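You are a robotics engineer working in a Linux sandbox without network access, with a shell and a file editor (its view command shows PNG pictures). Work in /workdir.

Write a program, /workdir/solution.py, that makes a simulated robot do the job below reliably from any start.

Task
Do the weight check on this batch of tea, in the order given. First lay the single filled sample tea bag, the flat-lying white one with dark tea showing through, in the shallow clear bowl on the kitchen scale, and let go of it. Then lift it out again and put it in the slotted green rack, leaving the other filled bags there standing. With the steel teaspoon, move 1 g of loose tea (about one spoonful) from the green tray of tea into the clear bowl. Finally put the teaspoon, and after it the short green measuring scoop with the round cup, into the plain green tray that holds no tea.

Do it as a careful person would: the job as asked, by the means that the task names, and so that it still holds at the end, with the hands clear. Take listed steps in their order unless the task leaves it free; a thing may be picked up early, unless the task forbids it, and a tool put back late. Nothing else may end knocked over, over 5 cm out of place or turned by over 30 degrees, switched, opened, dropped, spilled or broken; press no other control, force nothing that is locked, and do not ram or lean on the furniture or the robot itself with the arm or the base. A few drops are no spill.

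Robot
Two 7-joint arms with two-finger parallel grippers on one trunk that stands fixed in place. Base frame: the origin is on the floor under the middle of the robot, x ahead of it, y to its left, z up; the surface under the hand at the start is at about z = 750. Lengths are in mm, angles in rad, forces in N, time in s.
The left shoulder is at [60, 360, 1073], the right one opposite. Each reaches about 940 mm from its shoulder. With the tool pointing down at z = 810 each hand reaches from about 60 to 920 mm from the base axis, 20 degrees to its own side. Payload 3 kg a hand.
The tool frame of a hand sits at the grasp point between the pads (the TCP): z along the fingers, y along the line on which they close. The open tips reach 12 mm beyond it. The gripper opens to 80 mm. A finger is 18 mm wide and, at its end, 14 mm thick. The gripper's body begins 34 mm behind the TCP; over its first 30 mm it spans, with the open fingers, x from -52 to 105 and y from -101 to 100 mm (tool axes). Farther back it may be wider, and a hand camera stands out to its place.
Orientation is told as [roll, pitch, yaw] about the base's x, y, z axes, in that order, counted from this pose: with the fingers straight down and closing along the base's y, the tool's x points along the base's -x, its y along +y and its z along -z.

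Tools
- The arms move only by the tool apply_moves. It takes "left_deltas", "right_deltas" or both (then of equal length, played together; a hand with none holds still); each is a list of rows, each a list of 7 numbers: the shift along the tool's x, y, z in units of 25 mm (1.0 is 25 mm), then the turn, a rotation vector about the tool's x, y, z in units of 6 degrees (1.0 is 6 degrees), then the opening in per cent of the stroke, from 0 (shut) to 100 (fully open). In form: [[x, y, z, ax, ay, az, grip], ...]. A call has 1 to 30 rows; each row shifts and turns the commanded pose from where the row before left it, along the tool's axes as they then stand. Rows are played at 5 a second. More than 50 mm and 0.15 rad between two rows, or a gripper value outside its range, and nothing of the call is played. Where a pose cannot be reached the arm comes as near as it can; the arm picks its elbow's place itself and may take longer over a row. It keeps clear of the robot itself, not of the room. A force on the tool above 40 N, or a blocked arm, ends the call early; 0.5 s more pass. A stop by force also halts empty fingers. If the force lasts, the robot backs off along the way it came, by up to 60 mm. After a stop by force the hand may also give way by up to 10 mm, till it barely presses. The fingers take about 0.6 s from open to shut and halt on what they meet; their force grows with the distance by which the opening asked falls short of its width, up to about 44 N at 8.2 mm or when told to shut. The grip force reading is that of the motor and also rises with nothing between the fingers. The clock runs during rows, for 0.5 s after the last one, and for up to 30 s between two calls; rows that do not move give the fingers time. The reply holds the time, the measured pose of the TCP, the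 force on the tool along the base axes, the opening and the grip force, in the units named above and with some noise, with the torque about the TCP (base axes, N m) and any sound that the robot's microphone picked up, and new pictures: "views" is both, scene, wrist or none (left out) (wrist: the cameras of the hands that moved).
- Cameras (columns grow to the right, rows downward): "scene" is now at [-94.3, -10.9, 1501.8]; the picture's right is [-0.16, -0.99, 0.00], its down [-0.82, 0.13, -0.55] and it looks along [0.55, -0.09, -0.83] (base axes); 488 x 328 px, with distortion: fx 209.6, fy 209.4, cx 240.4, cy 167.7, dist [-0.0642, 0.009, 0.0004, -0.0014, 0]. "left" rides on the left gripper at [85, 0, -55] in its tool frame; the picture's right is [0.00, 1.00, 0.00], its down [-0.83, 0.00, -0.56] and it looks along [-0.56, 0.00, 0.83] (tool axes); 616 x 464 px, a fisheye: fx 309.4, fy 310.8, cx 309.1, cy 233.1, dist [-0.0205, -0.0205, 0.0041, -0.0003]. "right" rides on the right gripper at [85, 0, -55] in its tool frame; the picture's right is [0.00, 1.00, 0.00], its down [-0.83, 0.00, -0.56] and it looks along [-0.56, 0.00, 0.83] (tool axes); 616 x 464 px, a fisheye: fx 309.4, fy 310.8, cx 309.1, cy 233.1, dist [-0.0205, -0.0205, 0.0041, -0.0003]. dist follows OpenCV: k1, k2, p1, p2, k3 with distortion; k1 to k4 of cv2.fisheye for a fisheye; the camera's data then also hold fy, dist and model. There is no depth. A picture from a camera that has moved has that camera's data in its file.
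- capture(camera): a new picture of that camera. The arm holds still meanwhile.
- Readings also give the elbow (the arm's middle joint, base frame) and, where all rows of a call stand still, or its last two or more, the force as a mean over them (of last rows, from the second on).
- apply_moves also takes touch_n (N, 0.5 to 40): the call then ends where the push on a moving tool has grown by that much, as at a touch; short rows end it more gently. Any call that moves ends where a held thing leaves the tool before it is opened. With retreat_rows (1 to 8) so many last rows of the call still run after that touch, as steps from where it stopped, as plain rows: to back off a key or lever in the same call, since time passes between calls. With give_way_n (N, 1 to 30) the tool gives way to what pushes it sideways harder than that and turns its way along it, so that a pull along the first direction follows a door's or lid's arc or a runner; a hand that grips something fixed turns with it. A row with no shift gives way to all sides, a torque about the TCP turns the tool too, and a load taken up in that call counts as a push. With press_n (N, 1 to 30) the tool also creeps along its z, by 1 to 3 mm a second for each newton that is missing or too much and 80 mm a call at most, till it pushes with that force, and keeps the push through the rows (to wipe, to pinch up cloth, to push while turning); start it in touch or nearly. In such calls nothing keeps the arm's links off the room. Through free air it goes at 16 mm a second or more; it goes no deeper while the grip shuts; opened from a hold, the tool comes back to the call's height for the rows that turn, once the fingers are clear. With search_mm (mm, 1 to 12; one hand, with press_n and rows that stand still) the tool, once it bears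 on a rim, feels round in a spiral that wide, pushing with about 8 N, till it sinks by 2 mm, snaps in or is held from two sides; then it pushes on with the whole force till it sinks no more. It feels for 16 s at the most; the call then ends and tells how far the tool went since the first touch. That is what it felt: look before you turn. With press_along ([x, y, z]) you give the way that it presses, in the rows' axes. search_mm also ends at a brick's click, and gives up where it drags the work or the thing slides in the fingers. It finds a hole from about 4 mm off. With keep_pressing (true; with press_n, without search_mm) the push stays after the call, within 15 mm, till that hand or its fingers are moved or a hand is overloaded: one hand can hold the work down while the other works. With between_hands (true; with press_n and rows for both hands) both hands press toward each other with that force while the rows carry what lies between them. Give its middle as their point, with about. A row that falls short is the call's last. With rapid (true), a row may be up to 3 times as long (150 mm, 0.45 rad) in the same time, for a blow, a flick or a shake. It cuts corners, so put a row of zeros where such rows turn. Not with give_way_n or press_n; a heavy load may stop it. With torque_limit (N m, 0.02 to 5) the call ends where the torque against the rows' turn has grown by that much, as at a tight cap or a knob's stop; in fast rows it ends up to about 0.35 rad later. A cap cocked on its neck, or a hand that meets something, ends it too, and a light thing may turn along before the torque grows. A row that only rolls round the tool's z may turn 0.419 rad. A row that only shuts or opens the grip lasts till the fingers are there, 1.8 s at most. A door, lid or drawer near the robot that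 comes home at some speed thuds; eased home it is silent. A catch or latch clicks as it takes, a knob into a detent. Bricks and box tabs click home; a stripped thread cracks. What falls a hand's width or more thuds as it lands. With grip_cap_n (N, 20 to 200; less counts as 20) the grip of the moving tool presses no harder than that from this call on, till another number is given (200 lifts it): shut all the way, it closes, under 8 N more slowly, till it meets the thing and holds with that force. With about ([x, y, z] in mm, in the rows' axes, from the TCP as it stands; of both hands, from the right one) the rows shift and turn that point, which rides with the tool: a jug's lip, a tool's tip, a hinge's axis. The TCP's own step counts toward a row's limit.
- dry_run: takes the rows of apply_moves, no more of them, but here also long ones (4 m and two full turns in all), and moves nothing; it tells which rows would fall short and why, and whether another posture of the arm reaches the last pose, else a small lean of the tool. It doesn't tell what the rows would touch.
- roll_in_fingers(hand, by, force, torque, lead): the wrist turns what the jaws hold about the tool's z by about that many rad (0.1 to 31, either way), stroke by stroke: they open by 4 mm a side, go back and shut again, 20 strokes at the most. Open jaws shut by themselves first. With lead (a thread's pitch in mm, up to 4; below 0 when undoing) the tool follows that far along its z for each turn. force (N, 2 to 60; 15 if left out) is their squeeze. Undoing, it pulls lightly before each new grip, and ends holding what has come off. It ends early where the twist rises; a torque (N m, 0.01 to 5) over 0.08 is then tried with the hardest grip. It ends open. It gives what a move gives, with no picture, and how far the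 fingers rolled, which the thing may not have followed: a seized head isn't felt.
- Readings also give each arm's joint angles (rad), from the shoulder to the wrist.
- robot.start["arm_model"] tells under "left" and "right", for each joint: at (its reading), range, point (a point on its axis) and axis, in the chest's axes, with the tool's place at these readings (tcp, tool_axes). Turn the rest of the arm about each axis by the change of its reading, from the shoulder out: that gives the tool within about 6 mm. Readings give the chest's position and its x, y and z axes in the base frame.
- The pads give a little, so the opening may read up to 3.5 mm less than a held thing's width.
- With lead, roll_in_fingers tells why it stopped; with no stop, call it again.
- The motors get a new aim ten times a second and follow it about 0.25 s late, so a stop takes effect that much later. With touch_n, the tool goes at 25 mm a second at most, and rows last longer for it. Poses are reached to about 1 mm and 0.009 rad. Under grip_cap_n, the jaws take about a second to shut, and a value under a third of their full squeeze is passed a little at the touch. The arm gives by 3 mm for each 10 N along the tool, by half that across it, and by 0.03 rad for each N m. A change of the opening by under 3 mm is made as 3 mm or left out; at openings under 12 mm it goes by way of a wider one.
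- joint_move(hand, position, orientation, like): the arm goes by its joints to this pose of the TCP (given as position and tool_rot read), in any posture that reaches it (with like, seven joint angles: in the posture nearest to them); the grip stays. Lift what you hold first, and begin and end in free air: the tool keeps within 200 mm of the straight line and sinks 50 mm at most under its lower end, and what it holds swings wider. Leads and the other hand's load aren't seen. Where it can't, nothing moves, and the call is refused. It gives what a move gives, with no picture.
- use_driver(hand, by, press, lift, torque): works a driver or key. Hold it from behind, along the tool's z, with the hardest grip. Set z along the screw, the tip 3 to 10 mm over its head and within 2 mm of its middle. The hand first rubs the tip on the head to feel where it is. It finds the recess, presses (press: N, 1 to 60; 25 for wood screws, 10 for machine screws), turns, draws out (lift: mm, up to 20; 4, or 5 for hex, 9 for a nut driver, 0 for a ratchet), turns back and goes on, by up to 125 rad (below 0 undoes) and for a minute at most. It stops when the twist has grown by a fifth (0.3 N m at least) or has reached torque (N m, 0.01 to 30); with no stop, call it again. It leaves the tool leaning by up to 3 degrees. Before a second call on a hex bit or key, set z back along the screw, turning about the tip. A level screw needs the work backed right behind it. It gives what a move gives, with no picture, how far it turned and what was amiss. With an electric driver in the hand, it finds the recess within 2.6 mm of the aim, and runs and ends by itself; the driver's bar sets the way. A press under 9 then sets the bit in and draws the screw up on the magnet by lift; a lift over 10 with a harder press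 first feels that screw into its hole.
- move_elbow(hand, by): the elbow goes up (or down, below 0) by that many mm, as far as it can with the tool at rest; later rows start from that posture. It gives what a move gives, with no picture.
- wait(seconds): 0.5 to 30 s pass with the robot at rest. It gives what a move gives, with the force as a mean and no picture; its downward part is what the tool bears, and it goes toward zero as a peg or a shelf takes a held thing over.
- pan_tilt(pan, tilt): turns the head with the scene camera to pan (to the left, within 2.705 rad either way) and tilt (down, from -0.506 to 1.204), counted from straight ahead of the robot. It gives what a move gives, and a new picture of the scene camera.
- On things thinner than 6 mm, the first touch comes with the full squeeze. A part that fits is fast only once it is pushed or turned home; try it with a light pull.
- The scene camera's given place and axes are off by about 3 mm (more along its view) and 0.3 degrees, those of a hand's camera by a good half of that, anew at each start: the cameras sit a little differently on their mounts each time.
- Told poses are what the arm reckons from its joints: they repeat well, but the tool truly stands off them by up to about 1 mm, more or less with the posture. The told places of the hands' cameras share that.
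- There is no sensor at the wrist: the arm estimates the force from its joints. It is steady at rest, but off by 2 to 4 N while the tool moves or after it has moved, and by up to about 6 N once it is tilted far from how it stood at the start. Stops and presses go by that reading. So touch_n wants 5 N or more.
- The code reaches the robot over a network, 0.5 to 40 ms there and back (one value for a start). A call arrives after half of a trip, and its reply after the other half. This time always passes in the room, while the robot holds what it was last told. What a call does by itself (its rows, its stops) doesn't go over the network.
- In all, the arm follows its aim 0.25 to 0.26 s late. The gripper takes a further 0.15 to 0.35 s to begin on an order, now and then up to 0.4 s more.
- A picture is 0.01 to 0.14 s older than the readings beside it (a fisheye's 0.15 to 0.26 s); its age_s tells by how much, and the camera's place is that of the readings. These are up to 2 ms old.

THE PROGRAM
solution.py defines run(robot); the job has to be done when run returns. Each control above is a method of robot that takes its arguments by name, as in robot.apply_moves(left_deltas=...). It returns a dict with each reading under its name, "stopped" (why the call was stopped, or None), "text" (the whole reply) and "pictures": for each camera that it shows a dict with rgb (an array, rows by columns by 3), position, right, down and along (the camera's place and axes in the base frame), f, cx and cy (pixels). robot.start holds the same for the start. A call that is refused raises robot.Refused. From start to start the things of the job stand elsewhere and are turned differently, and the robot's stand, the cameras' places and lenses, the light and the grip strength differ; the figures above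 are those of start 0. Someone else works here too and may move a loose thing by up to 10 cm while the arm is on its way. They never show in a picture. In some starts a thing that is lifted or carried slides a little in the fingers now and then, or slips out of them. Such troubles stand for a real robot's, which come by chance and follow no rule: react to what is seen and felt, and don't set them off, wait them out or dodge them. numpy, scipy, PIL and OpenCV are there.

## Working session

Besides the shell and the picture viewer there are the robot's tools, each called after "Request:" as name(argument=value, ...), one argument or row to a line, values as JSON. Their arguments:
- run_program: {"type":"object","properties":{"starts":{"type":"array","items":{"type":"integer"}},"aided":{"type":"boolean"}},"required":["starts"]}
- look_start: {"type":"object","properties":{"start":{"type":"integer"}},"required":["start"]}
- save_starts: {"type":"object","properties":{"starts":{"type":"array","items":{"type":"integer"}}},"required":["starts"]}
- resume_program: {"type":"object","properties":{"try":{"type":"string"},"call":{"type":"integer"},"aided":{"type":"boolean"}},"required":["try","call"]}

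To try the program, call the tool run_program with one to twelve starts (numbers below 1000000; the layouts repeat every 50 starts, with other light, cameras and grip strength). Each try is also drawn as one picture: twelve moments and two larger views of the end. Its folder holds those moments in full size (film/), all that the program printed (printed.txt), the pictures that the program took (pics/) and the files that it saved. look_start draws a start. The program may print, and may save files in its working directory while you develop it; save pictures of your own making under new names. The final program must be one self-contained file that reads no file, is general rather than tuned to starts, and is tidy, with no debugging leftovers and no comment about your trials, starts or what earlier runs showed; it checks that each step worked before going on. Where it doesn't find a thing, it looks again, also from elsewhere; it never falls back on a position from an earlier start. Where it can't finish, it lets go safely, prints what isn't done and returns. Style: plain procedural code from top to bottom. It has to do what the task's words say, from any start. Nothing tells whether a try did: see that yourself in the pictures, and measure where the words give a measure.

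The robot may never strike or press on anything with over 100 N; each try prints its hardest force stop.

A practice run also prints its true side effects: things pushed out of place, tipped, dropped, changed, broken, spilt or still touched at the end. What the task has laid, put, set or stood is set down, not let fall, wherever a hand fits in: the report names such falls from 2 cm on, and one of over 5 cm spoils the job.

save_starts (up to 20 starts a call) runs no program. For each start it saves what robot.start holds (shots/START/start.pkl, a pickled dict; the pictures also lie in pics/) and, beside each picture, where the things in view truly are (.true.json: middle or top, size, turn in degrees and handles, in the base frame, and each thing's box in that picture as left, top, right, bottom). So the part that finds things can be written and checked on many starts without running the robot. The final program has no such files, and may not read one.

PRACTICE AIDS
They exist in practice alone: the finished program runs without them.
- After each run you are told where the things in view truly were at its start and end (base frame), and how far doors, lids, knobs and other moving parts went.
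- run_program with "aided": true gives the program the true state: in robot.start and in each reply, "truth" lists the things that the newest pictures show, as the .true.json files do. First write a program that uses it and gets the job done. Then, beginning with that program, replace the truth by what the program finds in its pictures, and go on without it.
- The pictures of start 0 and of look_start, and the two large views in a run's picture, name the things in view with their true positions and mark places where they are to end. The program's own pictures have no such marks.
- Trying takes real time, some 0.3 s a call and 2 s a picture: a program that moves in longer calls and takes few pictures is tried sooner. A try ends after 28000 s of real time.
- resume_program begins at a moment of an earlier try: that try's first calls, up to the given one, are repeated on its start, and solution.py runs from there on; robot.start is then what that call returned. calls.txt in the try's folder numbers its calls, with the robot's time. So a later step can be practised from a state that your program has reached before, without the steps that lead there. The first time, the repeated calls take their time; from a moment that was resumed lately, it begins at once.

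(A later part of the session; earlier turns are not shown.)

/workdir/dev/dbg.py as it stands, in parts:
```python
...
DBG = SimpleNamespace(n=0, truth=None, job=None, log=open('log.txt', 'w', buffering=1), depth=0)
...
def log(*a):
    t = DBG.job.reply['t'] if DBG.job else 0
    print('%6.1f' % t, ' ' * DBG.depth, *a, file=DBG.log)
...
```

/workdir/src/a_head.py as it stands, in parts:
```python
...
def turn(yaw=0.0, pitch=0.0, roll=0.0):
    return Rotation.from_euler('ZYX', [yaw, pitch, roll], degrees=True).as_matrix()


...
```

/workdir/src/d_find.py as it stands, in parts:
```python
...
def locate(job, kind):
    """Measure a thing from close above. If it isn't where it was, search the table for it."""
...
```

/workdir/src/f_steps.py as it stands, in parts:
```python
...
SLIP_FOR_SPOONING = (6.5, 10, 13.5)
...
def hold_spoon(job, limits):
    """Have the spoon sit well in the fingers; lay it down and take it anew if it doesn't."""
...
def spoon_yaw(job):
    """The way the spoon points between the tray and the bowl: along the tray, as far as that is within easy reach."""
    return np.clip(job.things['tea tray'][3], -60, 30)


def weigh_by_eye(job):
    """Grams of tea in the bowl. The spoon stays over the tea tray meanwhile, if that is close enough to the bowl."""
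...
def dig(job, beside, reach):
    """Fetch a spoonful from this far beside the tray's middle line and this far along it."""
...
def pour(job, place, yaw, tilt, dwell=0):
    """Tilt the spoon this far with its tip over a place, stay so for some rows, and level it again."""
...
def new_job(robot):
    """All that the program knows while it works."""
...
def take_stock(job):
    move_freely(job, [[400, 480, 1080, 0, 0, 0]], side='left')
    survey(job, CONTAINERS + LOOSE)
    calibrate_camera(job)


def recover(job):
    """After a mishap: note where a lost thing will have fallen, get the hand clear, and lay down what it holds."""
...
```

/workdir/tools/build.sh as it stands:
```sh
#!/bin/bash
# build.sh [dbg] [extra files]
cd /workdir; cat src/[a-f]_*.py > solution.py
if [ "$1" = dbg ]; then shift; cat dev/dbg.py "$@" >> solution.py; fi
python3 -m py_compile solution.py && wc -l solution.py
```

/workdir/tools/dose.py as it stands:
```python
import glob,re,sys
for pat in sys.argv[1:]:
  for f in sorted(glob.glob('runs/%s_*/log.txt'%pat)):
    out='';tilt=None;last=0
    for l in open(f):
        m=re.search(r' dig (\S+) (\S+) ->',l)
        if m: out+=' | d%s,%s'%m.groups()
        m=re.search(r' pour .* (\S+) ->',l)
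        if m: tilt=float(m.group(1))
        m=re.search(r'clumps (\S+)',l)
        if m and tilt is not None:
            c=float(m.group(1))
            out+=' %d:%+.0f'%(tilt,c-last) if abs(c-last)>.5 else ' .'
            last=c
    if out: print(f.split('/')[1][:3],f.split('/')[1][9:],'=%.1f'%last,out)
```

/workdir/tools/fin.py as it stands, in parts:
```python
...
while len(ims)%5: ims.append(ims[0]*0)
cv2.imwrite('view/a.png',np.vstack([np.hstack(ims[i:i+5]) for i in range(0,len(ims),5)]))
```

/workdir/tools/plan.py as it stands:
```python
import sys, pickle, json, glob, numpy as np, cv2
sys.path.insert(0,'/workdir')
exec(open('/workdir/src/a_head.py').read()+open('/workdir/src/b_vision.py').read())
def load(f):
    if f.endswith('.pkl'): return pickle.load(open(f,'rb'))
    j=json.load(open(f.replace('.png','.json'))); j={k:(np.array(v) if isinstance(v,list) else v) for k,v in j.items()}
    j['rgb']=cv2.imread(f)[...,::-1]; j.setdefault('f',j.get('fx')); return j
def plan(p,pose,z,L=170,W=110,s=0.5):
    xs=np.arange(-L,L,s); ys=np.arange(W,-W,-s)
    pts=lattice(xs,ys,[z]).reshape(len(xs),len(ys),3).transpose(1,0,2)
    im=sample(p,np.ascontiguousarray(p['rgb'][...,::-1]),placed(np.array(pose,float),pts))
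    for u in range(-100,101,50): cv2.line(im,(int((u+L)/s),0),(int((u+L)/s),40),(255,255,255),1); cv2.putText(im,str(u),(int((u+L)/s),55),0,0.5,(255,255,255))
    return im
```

Request:
run_program(
  starts=[127,177,227,71,70,72,73,74],
  aided=true,
)

```text
start 127: the program ran to its end; ended at 657 s after 393 calls; force stops 0; side effects: none; picture: runs/075_start127/film.png
truly, at the start (base frame, mm): sample tea bag middle [540.0, 67.0, 757.0], turned -90.0 degrees; weighing bowl middle [679.0, -314.0, 801.0], turned -90.0 degrees; slotted rack middle [751.0, 265.0, 781.0], turned -90.0 degrees; teaspoon middle [500.0, -68.0, 757.0], turned 137.0 degrees; tea tray middle [880.0, -219.0, 780.0], turned 0.0 degrees; bright green tray middle [741.0, 36.0, 780.0], turned -87.0 degrees; measuring scoop middle [475.0, -311.0, 763.0], turned 5.0 degrees; filled tea bag middle [653.0, 173.0, 825.0], turned -89.0 degrees; filled tea bag middle [673.0, 173.0, 825.0], turned -90.0 degrees; filled tea bag middle [660.0, 249.0, 825.0], turned -89.0 degrees; filled tea bag middle [690.0, 173.0, 824.0], turned -89.0 degrees; tare button middle [589.0, -301.0, 772.0], slid to -0.0 (shut 0.0, open 2.0); filled tea bag middle [677.0, 248.0, 826.0], turned -91.0 degrees; power button middle [595.0, -281.0, 772.0], slid to -0.0 (shut 0.0, open 2.0); filled tea bag middle [707.0, 172.0, 826.0], turned -90.0 degrees; filled tea bag middle [698.0, 249.0, 824.0], turned -89.0 degrees
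truly, at the end (base frame, mm): sample tea bag middle [593.0, 215.0, 781.0]; weighing bowl middle [679.0, -315.0, 801.0], turned -90.0 degrees; slotted rack middle [751.0, 265.0, 781.0], turned -90.0 degrees; teaspoon middle [770.0, 11.0, 761.0], turned 3.0 degrees; tea tray middle [880.0, -219.0, 780.0], turned 0.0 degrees; bright green tray middle [741.0, 36.0, 780.0], turned -87.0 degrees; measuring scoop middle [672.0, 46.0, 767.0], turned 56.0 degrees; tare button middle [589.0, -301.0, 772.0], slid to -0.0 (shut 0.0, open 2.0); power button middle [595.0, -281.0, 772.0], slid to -0.0 (shut 0.0, open 2.0); kitchen scale middle [656.0, -308.0, 766.0], turned -105.0 degrees; empty tea bag middle [627.0, -457.0, 758.0]; empty tea bag middle [637.0, -466.0, 757.0]; pink basket middle [697.0, -463.0, 786.0], turned -91.0 degrees; empty tea bag middle [716.0, -466.0, 797.0]; bag bundle middle [745.0, -464.0, 798.0], turned -91.0 degrees; filled tea bag middle [667.0, 324.0, 826.0], turned -89.0 degrees
truly, parts that move: tare button slides from 0 (shut) to 2 (open) mm: -0 at the start, -0 to -0 on the way, -0 at the end; power button slides from 0 (shut) to 2 (open) mm: -0 at the start, -0 to -0 on the way, -0 at the end
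tea in the bowl: about 1.01 g
done

start 177: the program ran to its end; ended at 798 s after 496 calls; force stops 0; side effects: none; picture: runs/075_start177/film.png
truly, at the start (base frame, mm): sample tea bag middle [540.0, 67.0, 757.0], turned -90.0 degrees; weighing bowl middle [679.0, -314.0, 801.0], turned -90.0 degrees; slotted rack middle [751.0, 265.0, 781.0], turned -90.0 degrees; teaspoon middle [500.0, -68.0, 757.0], turned 137.0 degrees; tea tray middle [880.0, -219.0, 780.0], turned 0.0 degrees; bright green tray middle [741.0, 36.0, 780.0], turned -87.0 degrees; measuring scoop middle [475.0, -311.0, 763.0], turned 5.0 degrees; filled tea bag middle [653.0, 173.0, 825.0], turned -89.0 degrees; filled tea bag middle [673.0, 174.0, 825.0], turned -90.0 degrees; filled tea bag middle [690.0, 173.0, 824.0], turned -89.0 degrees; filled tea bag middle [707.0, 172.0, 826.0], turned -90.0 degrees; filled tea bag middle [728.0, 173.0, 825.0], turned -91.0 degrees; filled tea bag middle [745.0, 173.0, 825.0], turned -90.0 degrees; filled tea bag middle [660.0, 250.0, 825.0], turned -89.0 degrees; filled tea bag middle [677.0, 249.0, 826.0], turned -91.0 degrees; filled tea bag middle [767.0, 174.0, 824.0], turned -91.0 degrees
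truly, at the end (base frame, mm): sample tea bag middle [592.0, 217.0, 781.0]; weighing bowl middle [678.0, -312.0, 801.0], turned -90.0 degrees; slotted rack middle [751.0, 266.0, 781.0], turned -90.0 degrees; teaspoon middle [769.0, 11.0, 761.0], turned 3.0 degrees; tea tray middle [880.0, -219.0, 780.0], turned 0.0 degrees; bright green tray middle [741.0, 36.0, 780.0], turned -87.0 degrees; measuring scoop middle [670.0, 45.0, 767.0], turned 52.0 degrees; tare button middle [589.0, -301.0, 772.0], slid to -0.0 (shut 0.0, open 2.0); power button middle [595.0, -281.0, 772.0], slid to -0.0 (shut 0.0, open 2.0); kitchen scale middle [656.0, -308.0, 766.0], turned -105.0 degrees; empty tea bag middle [626.0, -452.0, 756.0]; empty tea bag middle [627.0, -456.0, 758.0]; empty tea bag middle [637.0, -466.0, 757.0]; pink basket middle [697.0, -462.0, 786.0], turned -91.0 degrees; empty tea bag middle [716.0, -465.0, 797.0]; bag bundle middle [745.0, -464.0, 798.0], turned -91.0 degrees
truly, parts that move: tare button slides from 0 (shut) to 2 (open) mm: -0 at the start, -0 to -0 on the way, -0 at the end; power button slides from 0 (shut) to 2 (open) mm: -0 at the start, -0 to -0 on the way, -0 at the end
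put_bag_in_rack: stopped in row 5 (right hand): the held thing left the tool; the commanded pose is now the measured one
dose_tea: stopped in row 4 (right hand): the held thing left the tool; the commanded pose is now the measured one
tea in the bowl: about 1.09 g
done

start 227: the program ran to its end; ended at 419 s after 278 calls; force stops 0; side effects: none; picture: runs/075_start227/film.png
truly, at the start (base frame, mm): sample tea bag middle [540.0, 67.0, 757.0], turned -90.0 degrees; weighing bowl middle [679.0, -314.0, 801.0], turned -90.0 degrees; slotted rack middle [751.0, 265.0, 781.0], turned -90.0 degrees; teaspoon middle [500.0, -68.0, 757.0], turned 137.0 degrees; tea tray middle [880.0, -219.0, 780.0], turned 0.0 degrees; bright green tray middle [741.0, 36.0, 780.0], turned -87.0 degrees; measuring scoop middle [475.0, -311.0, 763.0], turned 5.0 degrees; filled tea bag middle [653.0, 173.0, 825.0], turned -89.0 degrees; filled tea bag middle [673.0, 174.0, 825.0], turned -90.0 degrees; filled tea bag middle [690.0, 173.0, 824.0], turned -89.0 degrees; filled tea bag middle [707.0, 172.0, 826.0], turned -90.0 degrees; filled tea bag middle [728.0, 173.0, 825.0], turned -91.0 degrees; tare button middle [589.0, -301.0, 772.0], slid to -0.0 (shut 0.0, open 2.0); filled tea bag middle [660.0, 250.0, 825.0], turned -89.0 degrees; filled tea bag middle [677.0, 249.0, 826.0], turned -91.0 degrees; power button middle [595.0, -281.0, 772.0], slid to -0.0 (shut 0.0, open 2.0)
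truly, at the end (base frame, mm): sample tea bag middle [582.0, 222.0, 783.0]; weighing bowl middle [679.0, -314.0, 801.0], turned -90.0 degrees; slotted rack middle [751.0, 265.0, 781.0], turned -90.0 degrees; teaspoon middle [767.0, 12.0, 761.0], turned 2.0 degrees; tea tray middle [880.0, -219.0, 780.0], turned 0.0 degrees; bright green tray middle [741.0, 36.0, 780.0], turned -87.0 degrees; measuring scoop middle [671.0, 44.0, 767.0], turned 57.0 degrees; tare button middle [589.0, -301.0, 772.0], slid to -0.0 (shut 0.0, open 2.0); power button middle [595.0, -281.0, 772.0], slid to -0.0 (shut 0.0, open 2.0); kitchen scale middle [656.0, -308.0, 766.0], turned -105.0 degrees; empty tea bag middle [626.0, -452.0, 756.0]; empty tea bag middle [627.0, -456.0, 758.0]; empty tea bag middle [637.0, -466.0, 757.0]; pink basket middle [697.0, -462.0, 786.0], turned -91.0 degrees; empty tea bag middle [716.0, -465.0, 797.0]; bag bundle middle [745.0, -464.0, 798.0], turned -91.0 degrees
truly, parts that move: tare button slides from 0 (shut) to 2 (open) mm: -0 at the start, -0 to -0 on the way, -0 at the end; power button slides from 0 (shut) to 2 (open) mm: -0 at the start, -0 to -0 on the way, -0 at the end
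tea in the bowl: about 1.21 g
done

start 71: the program ran to its end; ended at 458 s after 288 calls; force stops 0; side effects: none; picture: runs/075_start71/film.png
truly, at the start (base frame, mm): sample tea bag middle [590.0, 117.0, 757.0], turned -90.0 degrees; weighing bowl middle [729.0, -264.0, 801.0], turned -90.0 degrees; slotted rack middle [801.0, 315.0, 781.0], turned -90.0 degrees; teaspoon middle [548.0, -79.0, 757.0], turned -121.0 degrees; tea tray middle [802.0, -80.0, 780.0], turned -88.0 degrees; bright green tray middle [791.0, 86.0, 780.0], turned -87.0 degrees; measuring scoop middle [549.0, -200.0, 763.0], turned 0.0 degrees; filled tea bag middle [703.0, 223.0, 825.0], turned -89.0 degrees; tare button middle [639.0, -251.0, 772.0], slid to -0.0 (shut 0.0, open 2.0); filled tea bag middle [723.0, 224.0, 825.0], turned -90.0 degrees; power button middle [645.0, -231.0, 772.0], slid to -0.0 (shut 0.0, open 2.0); filled tea bag middle [710.0, 300.0, 825.0], turned -89.0 degrees; filled tea bag middle [740.0, 223.0, 824.0], turned -89.0 degrees; filled tea bag middle [727.0, 299.0, 826.0], turned -91.0 degrees; empty tea bag middle [677.0, -406.0, 758.0]; empty tea bag middle [676.0, -402.0, 756.0]
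truly, at the end (base frame, mm): sample tea bag middle [633.0, 254.0, 781.0]; weighing bowl middle [729.0, -264.0, 801.0], turned -90.0 degrees; slotted rack middle [801.0, 315.0, 781.0], turned -90.0 degrees; teaspoon middle [749.0, 56.0, 761.0], turned 3.0 degrees; tea tray middle [802.0, -80.0, 780.0], turned -88.0 degrees; bright green tray middle [791.0, 86.0, 780.0], turned -87.0 degrees; measuring scoop middle [725.0, 91.0, 767.0], turned 38.0 degrees; tare button middle [639.0, -251.0, 772.0], slid to -0.0 (shut 0.0, open 2.0); power button middle [645.0, -231.0, 772.0], slid to -0.0 (shut 0.0, open 2.0); empty tea bag middle [676.0, -402.0, 756.0]; empty tea bag middle [677.0, -406.0, 758.0]; kitchen scale middle [706.0, -258.0, 766.0], turned -105.0 degrees; empty tea bag middle [687.0, -416.0, 757.0]; pink basket middle [747.0, -412.0, 786.0], turned -91.0 degrees; empty tea bag middle [766.0, -415.0, 797.0]; bag bundle middle [795.0, -414.0, 798.0], turned -91.0 degrees
truly, parts that move: tare button slides from 0 (shut) to 2 (open) mm: -0 at the start, -0 to -0 on the way, -0 at the end; power button slides from 0 (shut) to 2 (open) mm: -0 at the start, -0 to -0 on the way, -0 at the end
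tea in the bowl: about 0.96 g
done

start 70: the program ran to its end; ended at 368 s after 232 calls; force stops 0; side effects: none; picture: runs/075_start70/film.png
truly, at the start (base frame, mm): sample tea bag middle [590.0, 17.0, 757.0], turned -90.0 degrees; weighing bowl middle [729.0, -364.0, 801.0], turned -90.0 degrees; slotted rack middle [801.0, 215.0, 781.0], turned -90.0 degrees; teaspoon middle [532.0, -116.0, 757.0], turned -54.0 degrees; tea tray middle [802.0, -180.0, 780.0], turned -89.0 degrees; bright green tray middle [791.0, -14.0, 780.0], turned -87.0 degrees; measuring scoop middle [527.0, -313.0, 763.0], turned 83.0 degrees; filled tea bag middle [703.0, 123.0, 825.0], turned -89.0 degrees; filled tea bag middle [723.0, 123.0, 825.0], turned -90.0 degrees; filled tea bag middle [710.0, 199.0, 825.0], turned -89.0 degrees; filled tea bag middle [727.0, 198.0, 826.0], turned -91.0 degrees; filled tea bag middle [740.0, 123.0, 824.0], turned -89.0 degrees; filled tea bag middle [748.0, 199.0, 824.0], turned -89.0 degrees; filled tea bag middle [757.0, 122.0, 826.0], turned -90.0 degrees; filled tea bag middle [765.0, 197.0, 825.0], turned -89.0 degrees; filled tea bag middle [778.0, 123.0, 825.0], turned -91.0 degrees
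truly, at the end (base frame, mm): sample tea bag middle [643.0, 168.0, 781.0]; weighing bowl middle [729.0, -364.0, 801.0], turned -90.0 degrees; slotted rack middle [801.0, 215.0, 781.0], turned -90.0 degrees; teaspoon middle [800.0, -40.0, 761.0], turned 3.0 degrees; tea tray middle [802.0, -180.0, 780.0], turned -89.0 degrees; bright green tray middle [791.0, -14.0, 780.0], turned -87.0 degrees; measuring scoop middle [721.0, -5.0, 767.0], turned 57.0 degrees; tare button middle [639.0, -351.0, 772.0], slid to -0.0 (shut 0.0, open 2.0); power button middle [645.0, -331.0, 772.0], slid to -0.0 (shut 0.0, open 2.0); kitchen scale middle [706.0, -358.0, 766.0], turned -105.0 degrees; empty tea bag middle [677.0, -507.0, 758.0]; empty tea bag middle [687.0, -516.0, 757.0]; pink basket middle [747.0, -513.0, 786.0], turned -91.0 degrees; empty tea bag middle [766.0, -516.0, 797.0]
truly, parts that move: tare button slides from 0 (shut) to 2 (open) mm: -0 at the start, -0 to -0 on the way, -0 at the end; power button slides from 0 (shut) to 2 (open) mm: -0 at the start, -0 to -0 on the way, -0 at the end
tea in the bowl: about 1.14 g
done

start 72: the program ran to its end; ended at 397 s after 248 calls; force stops 0; side effects: none; picture: runs/075_start72/film.png
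truly, at the start (base frame, mm): sample tea bag middle [490.0, 17.0, 757.0], turned -90.0 degrees; weighing bowl middle [629.0, -364.0, 801.0], turned -90.0 degrees; slotted rack middle [701.0, 215.0, 781.0], turned -90.0 degrees; teaspoon middle [468.0, -137.0, 757.0], turned 175.0 degrees; tea tray middle [702.0, -180.0, 780.0], turned -88.0 degrees; bright green tray middle [691.0, -14.0, 780.0], turned -87.0 degrees; measuring scoop middle [423.0, -308.0, 763.0], turned -71.0 degrees; filled tea bag middle [678.0, 123.0, 825.0], turned -91.0 degrees; filled tea bag middle [657.0, 122.0, 826.0], turned -90.0 degrees; filled tea bag middle [695.0, 123.0, 825.0], turned -90.0 degrees; filled tea bag middle [682.0, 199.0, 826.0], turned -90.0 degrees; filled tea bag middle [665.0, 197.0, 825.0], turned -89.0 degrees; filled tea bag middle [705.0, 199.0, 826.0], turned -89.0 degrees; filled tea bag middle [647.0, 199.0, 824.0], turned -89.0 degrees; filled tea bag middle [640.0, 123.0, 824.0], turned -89.0 degrees; filled tea bag middle [717.0, 124.0, 824.0], turned -91.0 degrees
truly, at the end (base frame, mm): sample tea bag middle [547.0, 166.0, 781.0]; weighing bowl middle [629.0, -365.0, 801.0], turned -90.0 degrees; slotted rack middle [701.0, 216.0, 781.0], turned -90.0 degrees; teaspoon middle [720.0, -39.0, 761.0], turned 4.0 degrees; tea tray middle [702.0, -180.0, 780.0], turned -89.0 degrees; bright green tray middle [691.0, -14.0, 780.0], turned -87.0 degrees; measuring scoop middle [606.0, -24.0, 767.0], turned -129.0 degrees; power button middle [545.0, -331.0, 772.0], slid to -0.0 (shut 0.0, open 2.0); tare button middle [539.0, -351.0, 772.0], slid to -0.0 (shut 0.0, open 2.0); kitchen scale middle [606.0, -358.0, 766.0], turned -105.0 degrees; empty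 tea bag middle [577.0, -506.0, 758.0]; empty tea bag middle [587.0, -516.0, 757.0]; empty tea bag middle [666.0, -515.0, 797.0]; pink basket middle [647.0, -513.0, 786.0], turned -91.0 degrees; bag bundle middle [695.0, -514.0, 798.0], turned -91.0 degrees; filled tea bag middle [617.0, 274.0, 826.0], turned -89.0 degrees
truly, parts that move: tare button slides from 0 (shut) to 2 (open) mm: -0 at the start, -0 to -0 on the way, -0 at the end; power button slides from 0 (shut) to 2 (open) mm: -0 at the start, -0 to -0 on the way, -0 at the end
tea in the bowl: about 0.90 g
done

start 73: the program ran to its end; ended at 524 s after 344 calls; force stops 0; side effects: none; picture: runs/075_start73/film.png
truly, at the start (base frame, mm): sample tea bag middle [590.0, 17.0, 757.0], turned -90.0 degrees; weighing bowl middle [729.0, -364.0, 801.0], turned -90.0 degrees; slotted rack middle [801.0, 215.0, 781.0], turned -90.0 degrees; teaspoon middle [595.0, -144.0, 757.0], turned -106.0 degrees; tea tray middle [802.0, -180.0, 780.0], turned -89.0 degrees; bright green tray middle [791.0, -14.0, 780.0], turned -87.0 degrees; measuring scoop middle [534.0, -513.0, 763.0], turned -15.0 degrees; kitchen scale middle [706.0, -358.0, 766.0], turned -105.0 degrees; filled tea bag middle [703.0, 123.0, 825.0], turned -89.0 degrees; empty tea bag middle [677.0, -507.0, 758.0]; filled tea bag middle [723.0, 123.0, 825.0], turned -90.0 degrees; empty tea bag middle [687.0, -516.0, 757.0]; filled tea bag middle [740.0, 123.0, 824.0], turned -89.0 degrees; filled tea bag middle [710.0, 199.0, 825.0], turned -89.0 degrees; empty tea bag middle [766.0, -516.0, 797.0]; pink basket middle [747.0, -513.0, 786.0], turned -91.0 degrees
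truly, at the end (base frame, mm): sample tea bag middle [645.0, 168.0, 781.0]; weighing bowl middle [729.0, -364.0, 801.0], turned -90.0 degrees; slotted rack middle [801.0, 215.0, 781.0], turned -90.0 degrees; teaspoon middle [818.0, -37.0, 761.0], turned 2.0 degrees; tea tray middle [802.0, -180.0, 780.0], turned -89.0 degrees; bright green tray middle [791.0, -14.0, 780.0], turned -87.0 degrees; measuring scoop middle [712.0, -6.0, 767.0], turned 111.0 degrees; kitchen scale middle [706.0, -358.0, 766.0], turned -105.0 degrees; empty tea bag middle [677.0, -507.0, 758.0]; empty tea bag middle [687.0, -516.0, 757.0]; pink basket middle [747.0, -513.0, 786.0], turned -91.0 degrees; empty tea bag middle [766.0, -516.0, 797.0]
truly, parts that move: tare button slides from 0 (shut) to 2 (open) mm: -0 at the start, -0 to -0 on the way, -0 at the end; power button slides from 0 (shut) to 2 (open) mm: -0 at the start, -0 to -0 on the way, -0 at the end
dose_tea: the spoon is not in the fingers
tea in the bowl: about 0.99 g
stow_scoop: stopped in row 15 (right hand): the held thing left the tool; the commanded pose is now the measured one
done

start 74: the program ran to its end; ended at 504 s after 317 calls; force stops 0; side effects: none; picture: runs/075_start74/film.png
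truly, at the start (base frame, mm): sample tea bag middle [540.0, 67.0, 757.0], turned -90.0 degrees; weighing bowl middle [679.0, -314.0, 801.0], turned -90.0 degrees; slotted rack middle [751.0, 265.0, 781.0], turned -90.0 degrees; teaspoon middle [527.0, -57.0, 757.0], turned -75.0 degrees; tea tray middle [752.0, -130.0, 780.0], turned -89.0 degrees; bright green tray middle [741.0, 36.0, 780.0], turned -87.0 degrees; measuring scoop middle [492.0, -514.0, 763.0], turned -104.0 degrees; filled tea bag middle [653.0, 173.0, 825.0], turned -89.0 degrees; filled tea bag middle [673.0, 173.0, 825.0], turned -90.0 degrees; tare button middle [589.0, -301.0, 772.0], slid to -0.0 (shut 0.0, open 2.0); empty tea bag middle [716.0, -466.0, 797.0]; filled tea bag middle [660.0, 249.0, 825.0], turned -89.0 degrees; filled tea bag middle [690.0, 173.0, 824.0], turned -89.0 degrees; power button middle [595.0, -281.0, 772.0], slid to -0.0 (shut 0.0, open 2.0); filled tea bag middle [677.0, 248.0, 826.0], turned -91.0 degrees; filled tea bag middle [707.0, 172.0, 826.0], turned -90.0 degrees
truly, at the end (base frame, mm): sample tea bag middle [592.0, 215.0, 781.0]; weighing bowl middle [679.0, -314.0, 801.0], turned -90.0 degrees; slotted rack middle [751.0, 265.0, 781.0], turned -90.0 degrees; teaspoon middle [772.0, 10.0, 761.0], turned 3.0 degrees; tea tray middle [752.0, -130.0, 780.0], turned -89.0 degrees; bright green tray middle [741.0, 36.0, 780.0], turned -87.0 degrees; measuring scoop middle [654.0, 20.0, 767.0], turned -88.0 degrees; tare button middle [589.0, -301.0, 772.0], slid to -0.0 (shut 0.0, open 2.0); power button middle [595.0, -281.0, 772.0], slid to -0.0 (shut 0.0, open 2.0); kitchen scale middle [656.0, -308.0, 766.0], turned -105.0 degrees; empty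 tea bag middle [627.0, -457.0, 758.0]; empty tea bag middle [637.0, -466.0, 757.0]; pink basket middle [697.0, -463.0, 786.0], turned -91.0 degrees; empty tea bag middle [716.0, -466.0, 797.0]; bag bundle middle [745.0, -464.0, 798.0], turned -91.0 degrees; filled tea bag middle [667.0, 324.0, 826.0], turned -89.0 degrees
truly, parts that move: tare button slides from 0 (shut) to 2 (open) mm: -0 at the start, -0 to -0 on the way, -0 at the end; power button slides from 0 (shut) to 2 (open) mm: -0 at the start, -0 to -0 on the way, -0 at the end
lay_bag_in_bowl: the bag is not in the bowl
tea in the bowl: about 1.27 g
done
```

```bash
cd /workdir; sed -i 's/ pour .\* (\\S+) ->/ pour .* (\\S+) ->/' tools/dose.py; python3 tools/dose.py 075; grep "measure_spoon\|dig" runs/075_start{74,227}/log.txt | cut -c1-120; grep -B8 -A10 "not in the bowl" runs/075_start74/log.txt | cut -c1-200 | head -40; sed -n 3,22p runs/075_start74/log.txt | cut -c1-200
```

```text
075 127 =12.1  | d0,81 24:+1 . . 45:+3 . . 57:+1 . . . | d-30,77 . . . . . . 44:+2 . . . 56:+1 59:+1 | d30,73 . . 30:+1 . . 39:+2
075 177 =13.0  | d0,81 24:+1 . . . 51:+2 55:+3 . . . . . | d-30,73 . . . . . . 42:+1 . . . 54:+1 . | d30,73 18:+1 . . . 36:+3
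075 227 =14.5  | d0,81 24:+5 30:+5 . 36:+4
075 70 =13.6  | d0,81 24:+4 32:+2 . . 41:+1 . . 50:+6
075 71 =11.4  | d0,81 24:+1 35:+2 39:+1 . 47:+4 . . . 59:+3 | d-30,73 . . . . 36:+1
075 72 =10.7  | d0,81 24:+1 . 40:+1 . 50:+1 54:+2 57:+4 | d-30,73 . .
075 73 =11.8  | d0,81 24:+2 34:+4 37:+4 40:+1 . | d-30,73 18:+1 . . 33:+1
075 74 =15.1  | d0,81 24:+1 35:+4 . 41:+2 44:+2 47:+1 | d-30,73 . 24:+5
runs/075_start74/log.txt: 307.5   measure_spoon -> [0.3 0.4 6.1] p42 truetilt 5 mytilt 0.2 open 6.2
runs/075_start74/log.txt: 320.4   dig 0 81 -> None 
runs/075_start74/log.txt: 394.6   measure_spoon -> [2.8 0.8 9.2] p50 truetilt 4 mytilt 0.4 open 5.9
runs/075_start74/log.txt: 405.0   dig -30 73 -> None 
runs/075_start74/log.txt: 435.4   measure_spoon -> [3.7 0.  3. ] p53 truetilt 4 mytilt -0.7 open 5.9
runs/075_start227/log.txt: 257.8   measure_spoon -> [0.7 0.3 3.8] p38 truetilt 5 mytilt 0.4 open 6.3
runs/075_start227/log.txt: 271.6   dig 0 81 -> None 
runs/075_start227/log.txt: 318.5   measure_spoon -> [-12.4  28.5  -4. ] p44 truetilt 24 mytilt 28.2 open 5.0
runs/075_start227/log.txt: 356.2   measure_spoon -> [ 0.5  0.5 -1. ] p48 truetilt 0 mytilt 0.5 open 6.1
  57.4  persist take_stock -> True 
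  62.6   spot pic bowl [ 677.5 -314.8  750.     0. ] 130 -> ([ 676.9 -315.   750.     0. ] 0.32) p8 err [-2.1 -1.   0. ] tilt 0
  66.4   spot pic bag [ 538.2   61.7  750.  -181.4] 130 -> ([ 538.7   66.6  750.  -181.1] 0.40) p9 err [-1.3 -0.4 -1.1] tilt 93
  66.4   choose_grip bag .. -> grip([22.  0. 17.] spin 315 lean 0 roll 0) 
  66.4     choose_grip bag .. -> grip([22.  0. 17.] spin 315 lean 0 roll 0) 
  76.9     spot pic bag [ 538.7   66.6  750.  -181.1] 120 -> ([ 537.7   67.5  750.  -182. ] 0.36) p10 err [-2.3  0.5 -2. ] tilt 93
  76.9    approach bag .. -> grip([22.  0. 17.] spin 315 lean 0 roll 0) hand [516.5  67.2 822.2 133.8   0.1   0.2] open 42.1 f 0 elbow [ 256. -213. 1289.]
  87.3   pick_up bag .. -> None hand [516.6  66.9 827.  133.7   0.4   0.1] open 1.9 f 19 elbow [ 253. -212. 1292.]
  87.3   choose_drop bowl [(0, 0)] .. (0) (0) -> [ 676.9 -293.   806.    45.     0.     0. ] 
 101.4   set_down [ 676.9 -293.   806.    45.     0.     0. ] -> None hand [ 676.6 -293.7  850.2   44.9    0.3   -0.1] open 31.9 f 0 elbow [ 284. -308. 1305.]
 104.1   spot pic bag [ 676.8 -315.9  785.    89.9] 130 -> ([ 677.8 -305.6  785.  -129.7] -0.30) p12 err [-29.2  23.4 -39.7] tilt None
 115.8   spot pic bag [ 676.8 -315.9  785.    89.9] 130 -> ([ 683.9 -312.   785.  -160.9] -0.31) p13 err [ 219.9 -278.   -70.9] tilt None
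 129.5   survey ['bag'] -> None {'tea tray': [749.0, -135.0, 750.0, 2.0], 'plain tray': [739.0, 31.0, 750.0, 3.0], 'rack': [584.0, 260.0, 750.0, -1.0], 'basket': [694.0, -466.0, 750.0, -2.0], 'bowl': 
 142.1   spot pic bag [463.7 -35.5 750.   28.8] 130 -> ([464.4 -34.8 750.   28.3] 0.19) p19 err [  0.4  -0.8 118.3] tilt None
 143.6    unwind -> None joints [0.75, 0.41, -0.17, 2.02, 0.26, 0.96, 0.42] hand [507.3 -34.6 874.9  -0.1  15.2  -0.2]
 143.6   recover -> None hand [507.3 -34.6 874.9  -0.1  15.2  -0.2] open 79.9 f 0 elbow [ 215. -234. 1331.]
 147.1   spot pic bowl [ 676.9 -315.   750.     0. ] 130 -> ([ 676.8 -315.2  750.     0. ] 0.32) p20 err [-2.2 -1.2  0. ] tilt 0
 150.7   spot pic bag [464.4 -34.8 750.   28.3] 130 -> ([464.5 -34.8 750.   28.1] 0.22) p21 err [  0.5  -0.8 118.1] tilt None
 150.7   choose_grip bag .. -> grip([10.  0. 17.] spin 30 lean 0 roll 0) 
 150.7     choose_grip bag .. -> grip([10.  0. 17.] spin 30 lean 0 roll 0) 
```

```bash
cd /workdir; cat > /tmp/a.py <<'EOF'
exec(open('/workdir/tools/plan.py').read())
import re
rows=[]
for d,n0,n1 in (('074_start1',0,13),('074_start4',0,13),('074_start14',13,26),('075_start74',0,13)):
    L=[(float(m.group(1)),int(m.group(2))) for m in re.finditer(r'clumps (\S+) p(\d+)',open('runs/%s/log.txt'%d).read())][n0:n1]
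    ims=[]
    for c,n in L:
        p=load(glob.glob('runs/%s/p%03d_*'%(d,n))[0])
        im=np.ascontiguousarray(p['rgb'][50:260,240:380,::-1]); cv2.putText(im,'%.0f'%(L[-1][0]-c),(2,20),0,0.7,(0,255,255),2)
        ims.append(im)
    while len(ims)<13: ims.append(ims[0]*0)
    rows.append(np.hstack(ims))
b=[]
for d in ('075_start74','075_start227'):
    fs=sorted(glob.glob('runs/%s/p*weigh*'%d))
    for f in fs[-2:]:
        p=load(f); b.append(cv2.resize(plan(p,p['things']['bowl'],38,85,85,0.4),(455,455)))
cv2.imwrite('view/a.png',np.vstack(rows+[np.hstack(b)]))
EOF
python3 /tmp/a.py
```

```text
(no output)
```

View /workdir/view/a.png

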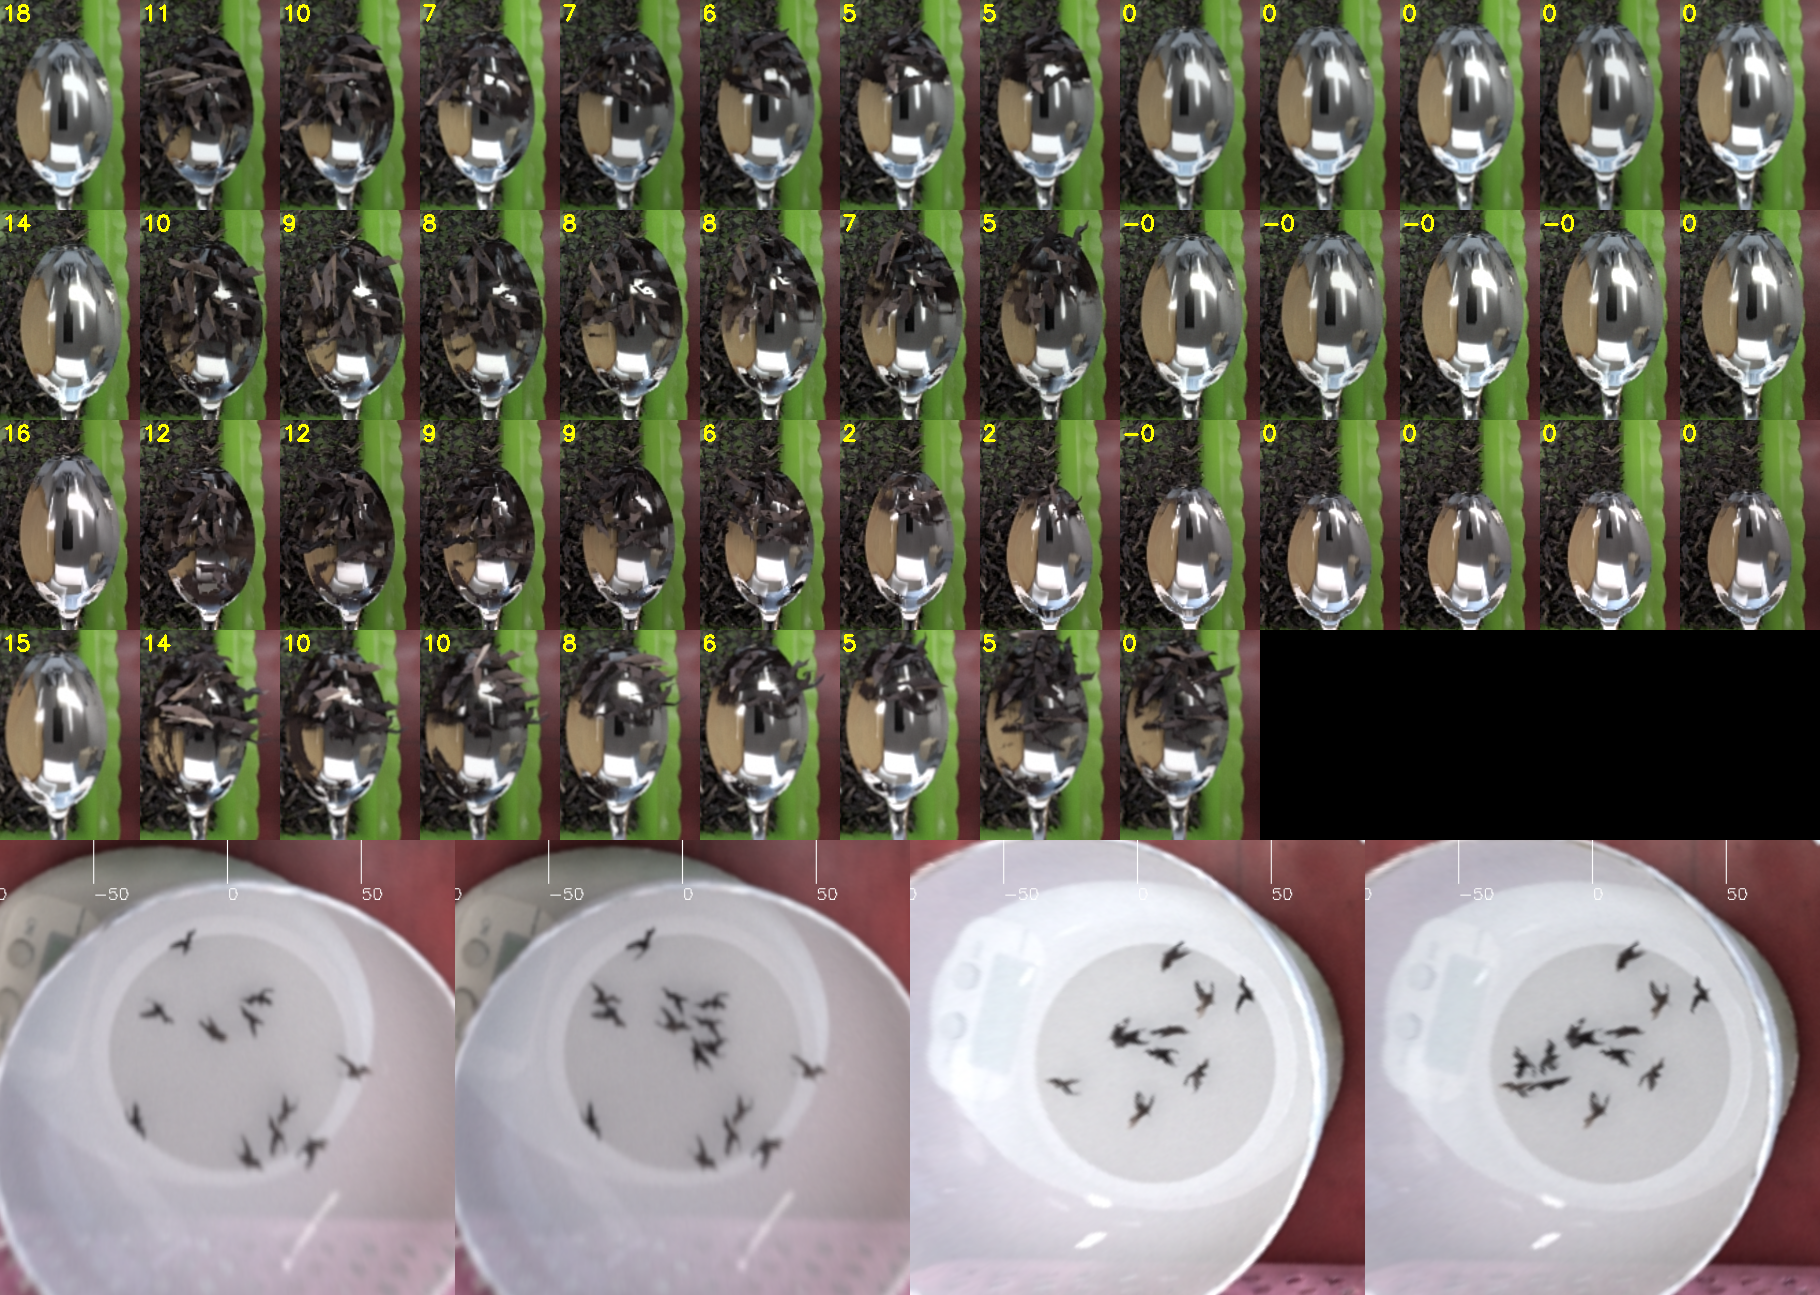

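```bash
cd /workdir; cat > dev/t8.py <<'EOF'

def run(robot):
    job = new_job(robot); DBG.job = job
    take_stock(job)
    for kind in ('plain tray', 'bowl', 'tea tray'):
        locate(job, kind)
    k = int(abs(robot.start['right_position'][0]) * 10)
    r1 = (58, 62, 66)[k % 3]; d = (2, 6)[k // 3 % 2]
    spots = itertools.cycle([(-5, -26, 0), (-5, 24, 0), (-30, 0, 0), (10, 0, 0)])
    for beside, reach in ((0, 78), (-30, r1), (30, r1), (0, 72 + d), (-30, r1 + d), (30, r1 + d), (-30, r1 + 2 * d), (30, r1 + 2 * d), (0, 72 + 2 * d)):
        try:
            hold_spoon(job, SLIP_FOR_SPOONING)
            weigh_by_eye(job)
            dig(job, beside, reach)
            weigh_by_eye(job)
            yaw = spoon_yaw(job)
            pour(job, job.things['bowl'][:3] + turn(yaw) @ next(spots), yaw, 64, dwell=3); weigh_by_eye(job)
            job.laden = False
        except Mishap as m:
            print(m); recover(job)
    recover(job)
EOF
tools/build.sh dbg dev/t8.py
```

```text
1374 solution.py
```

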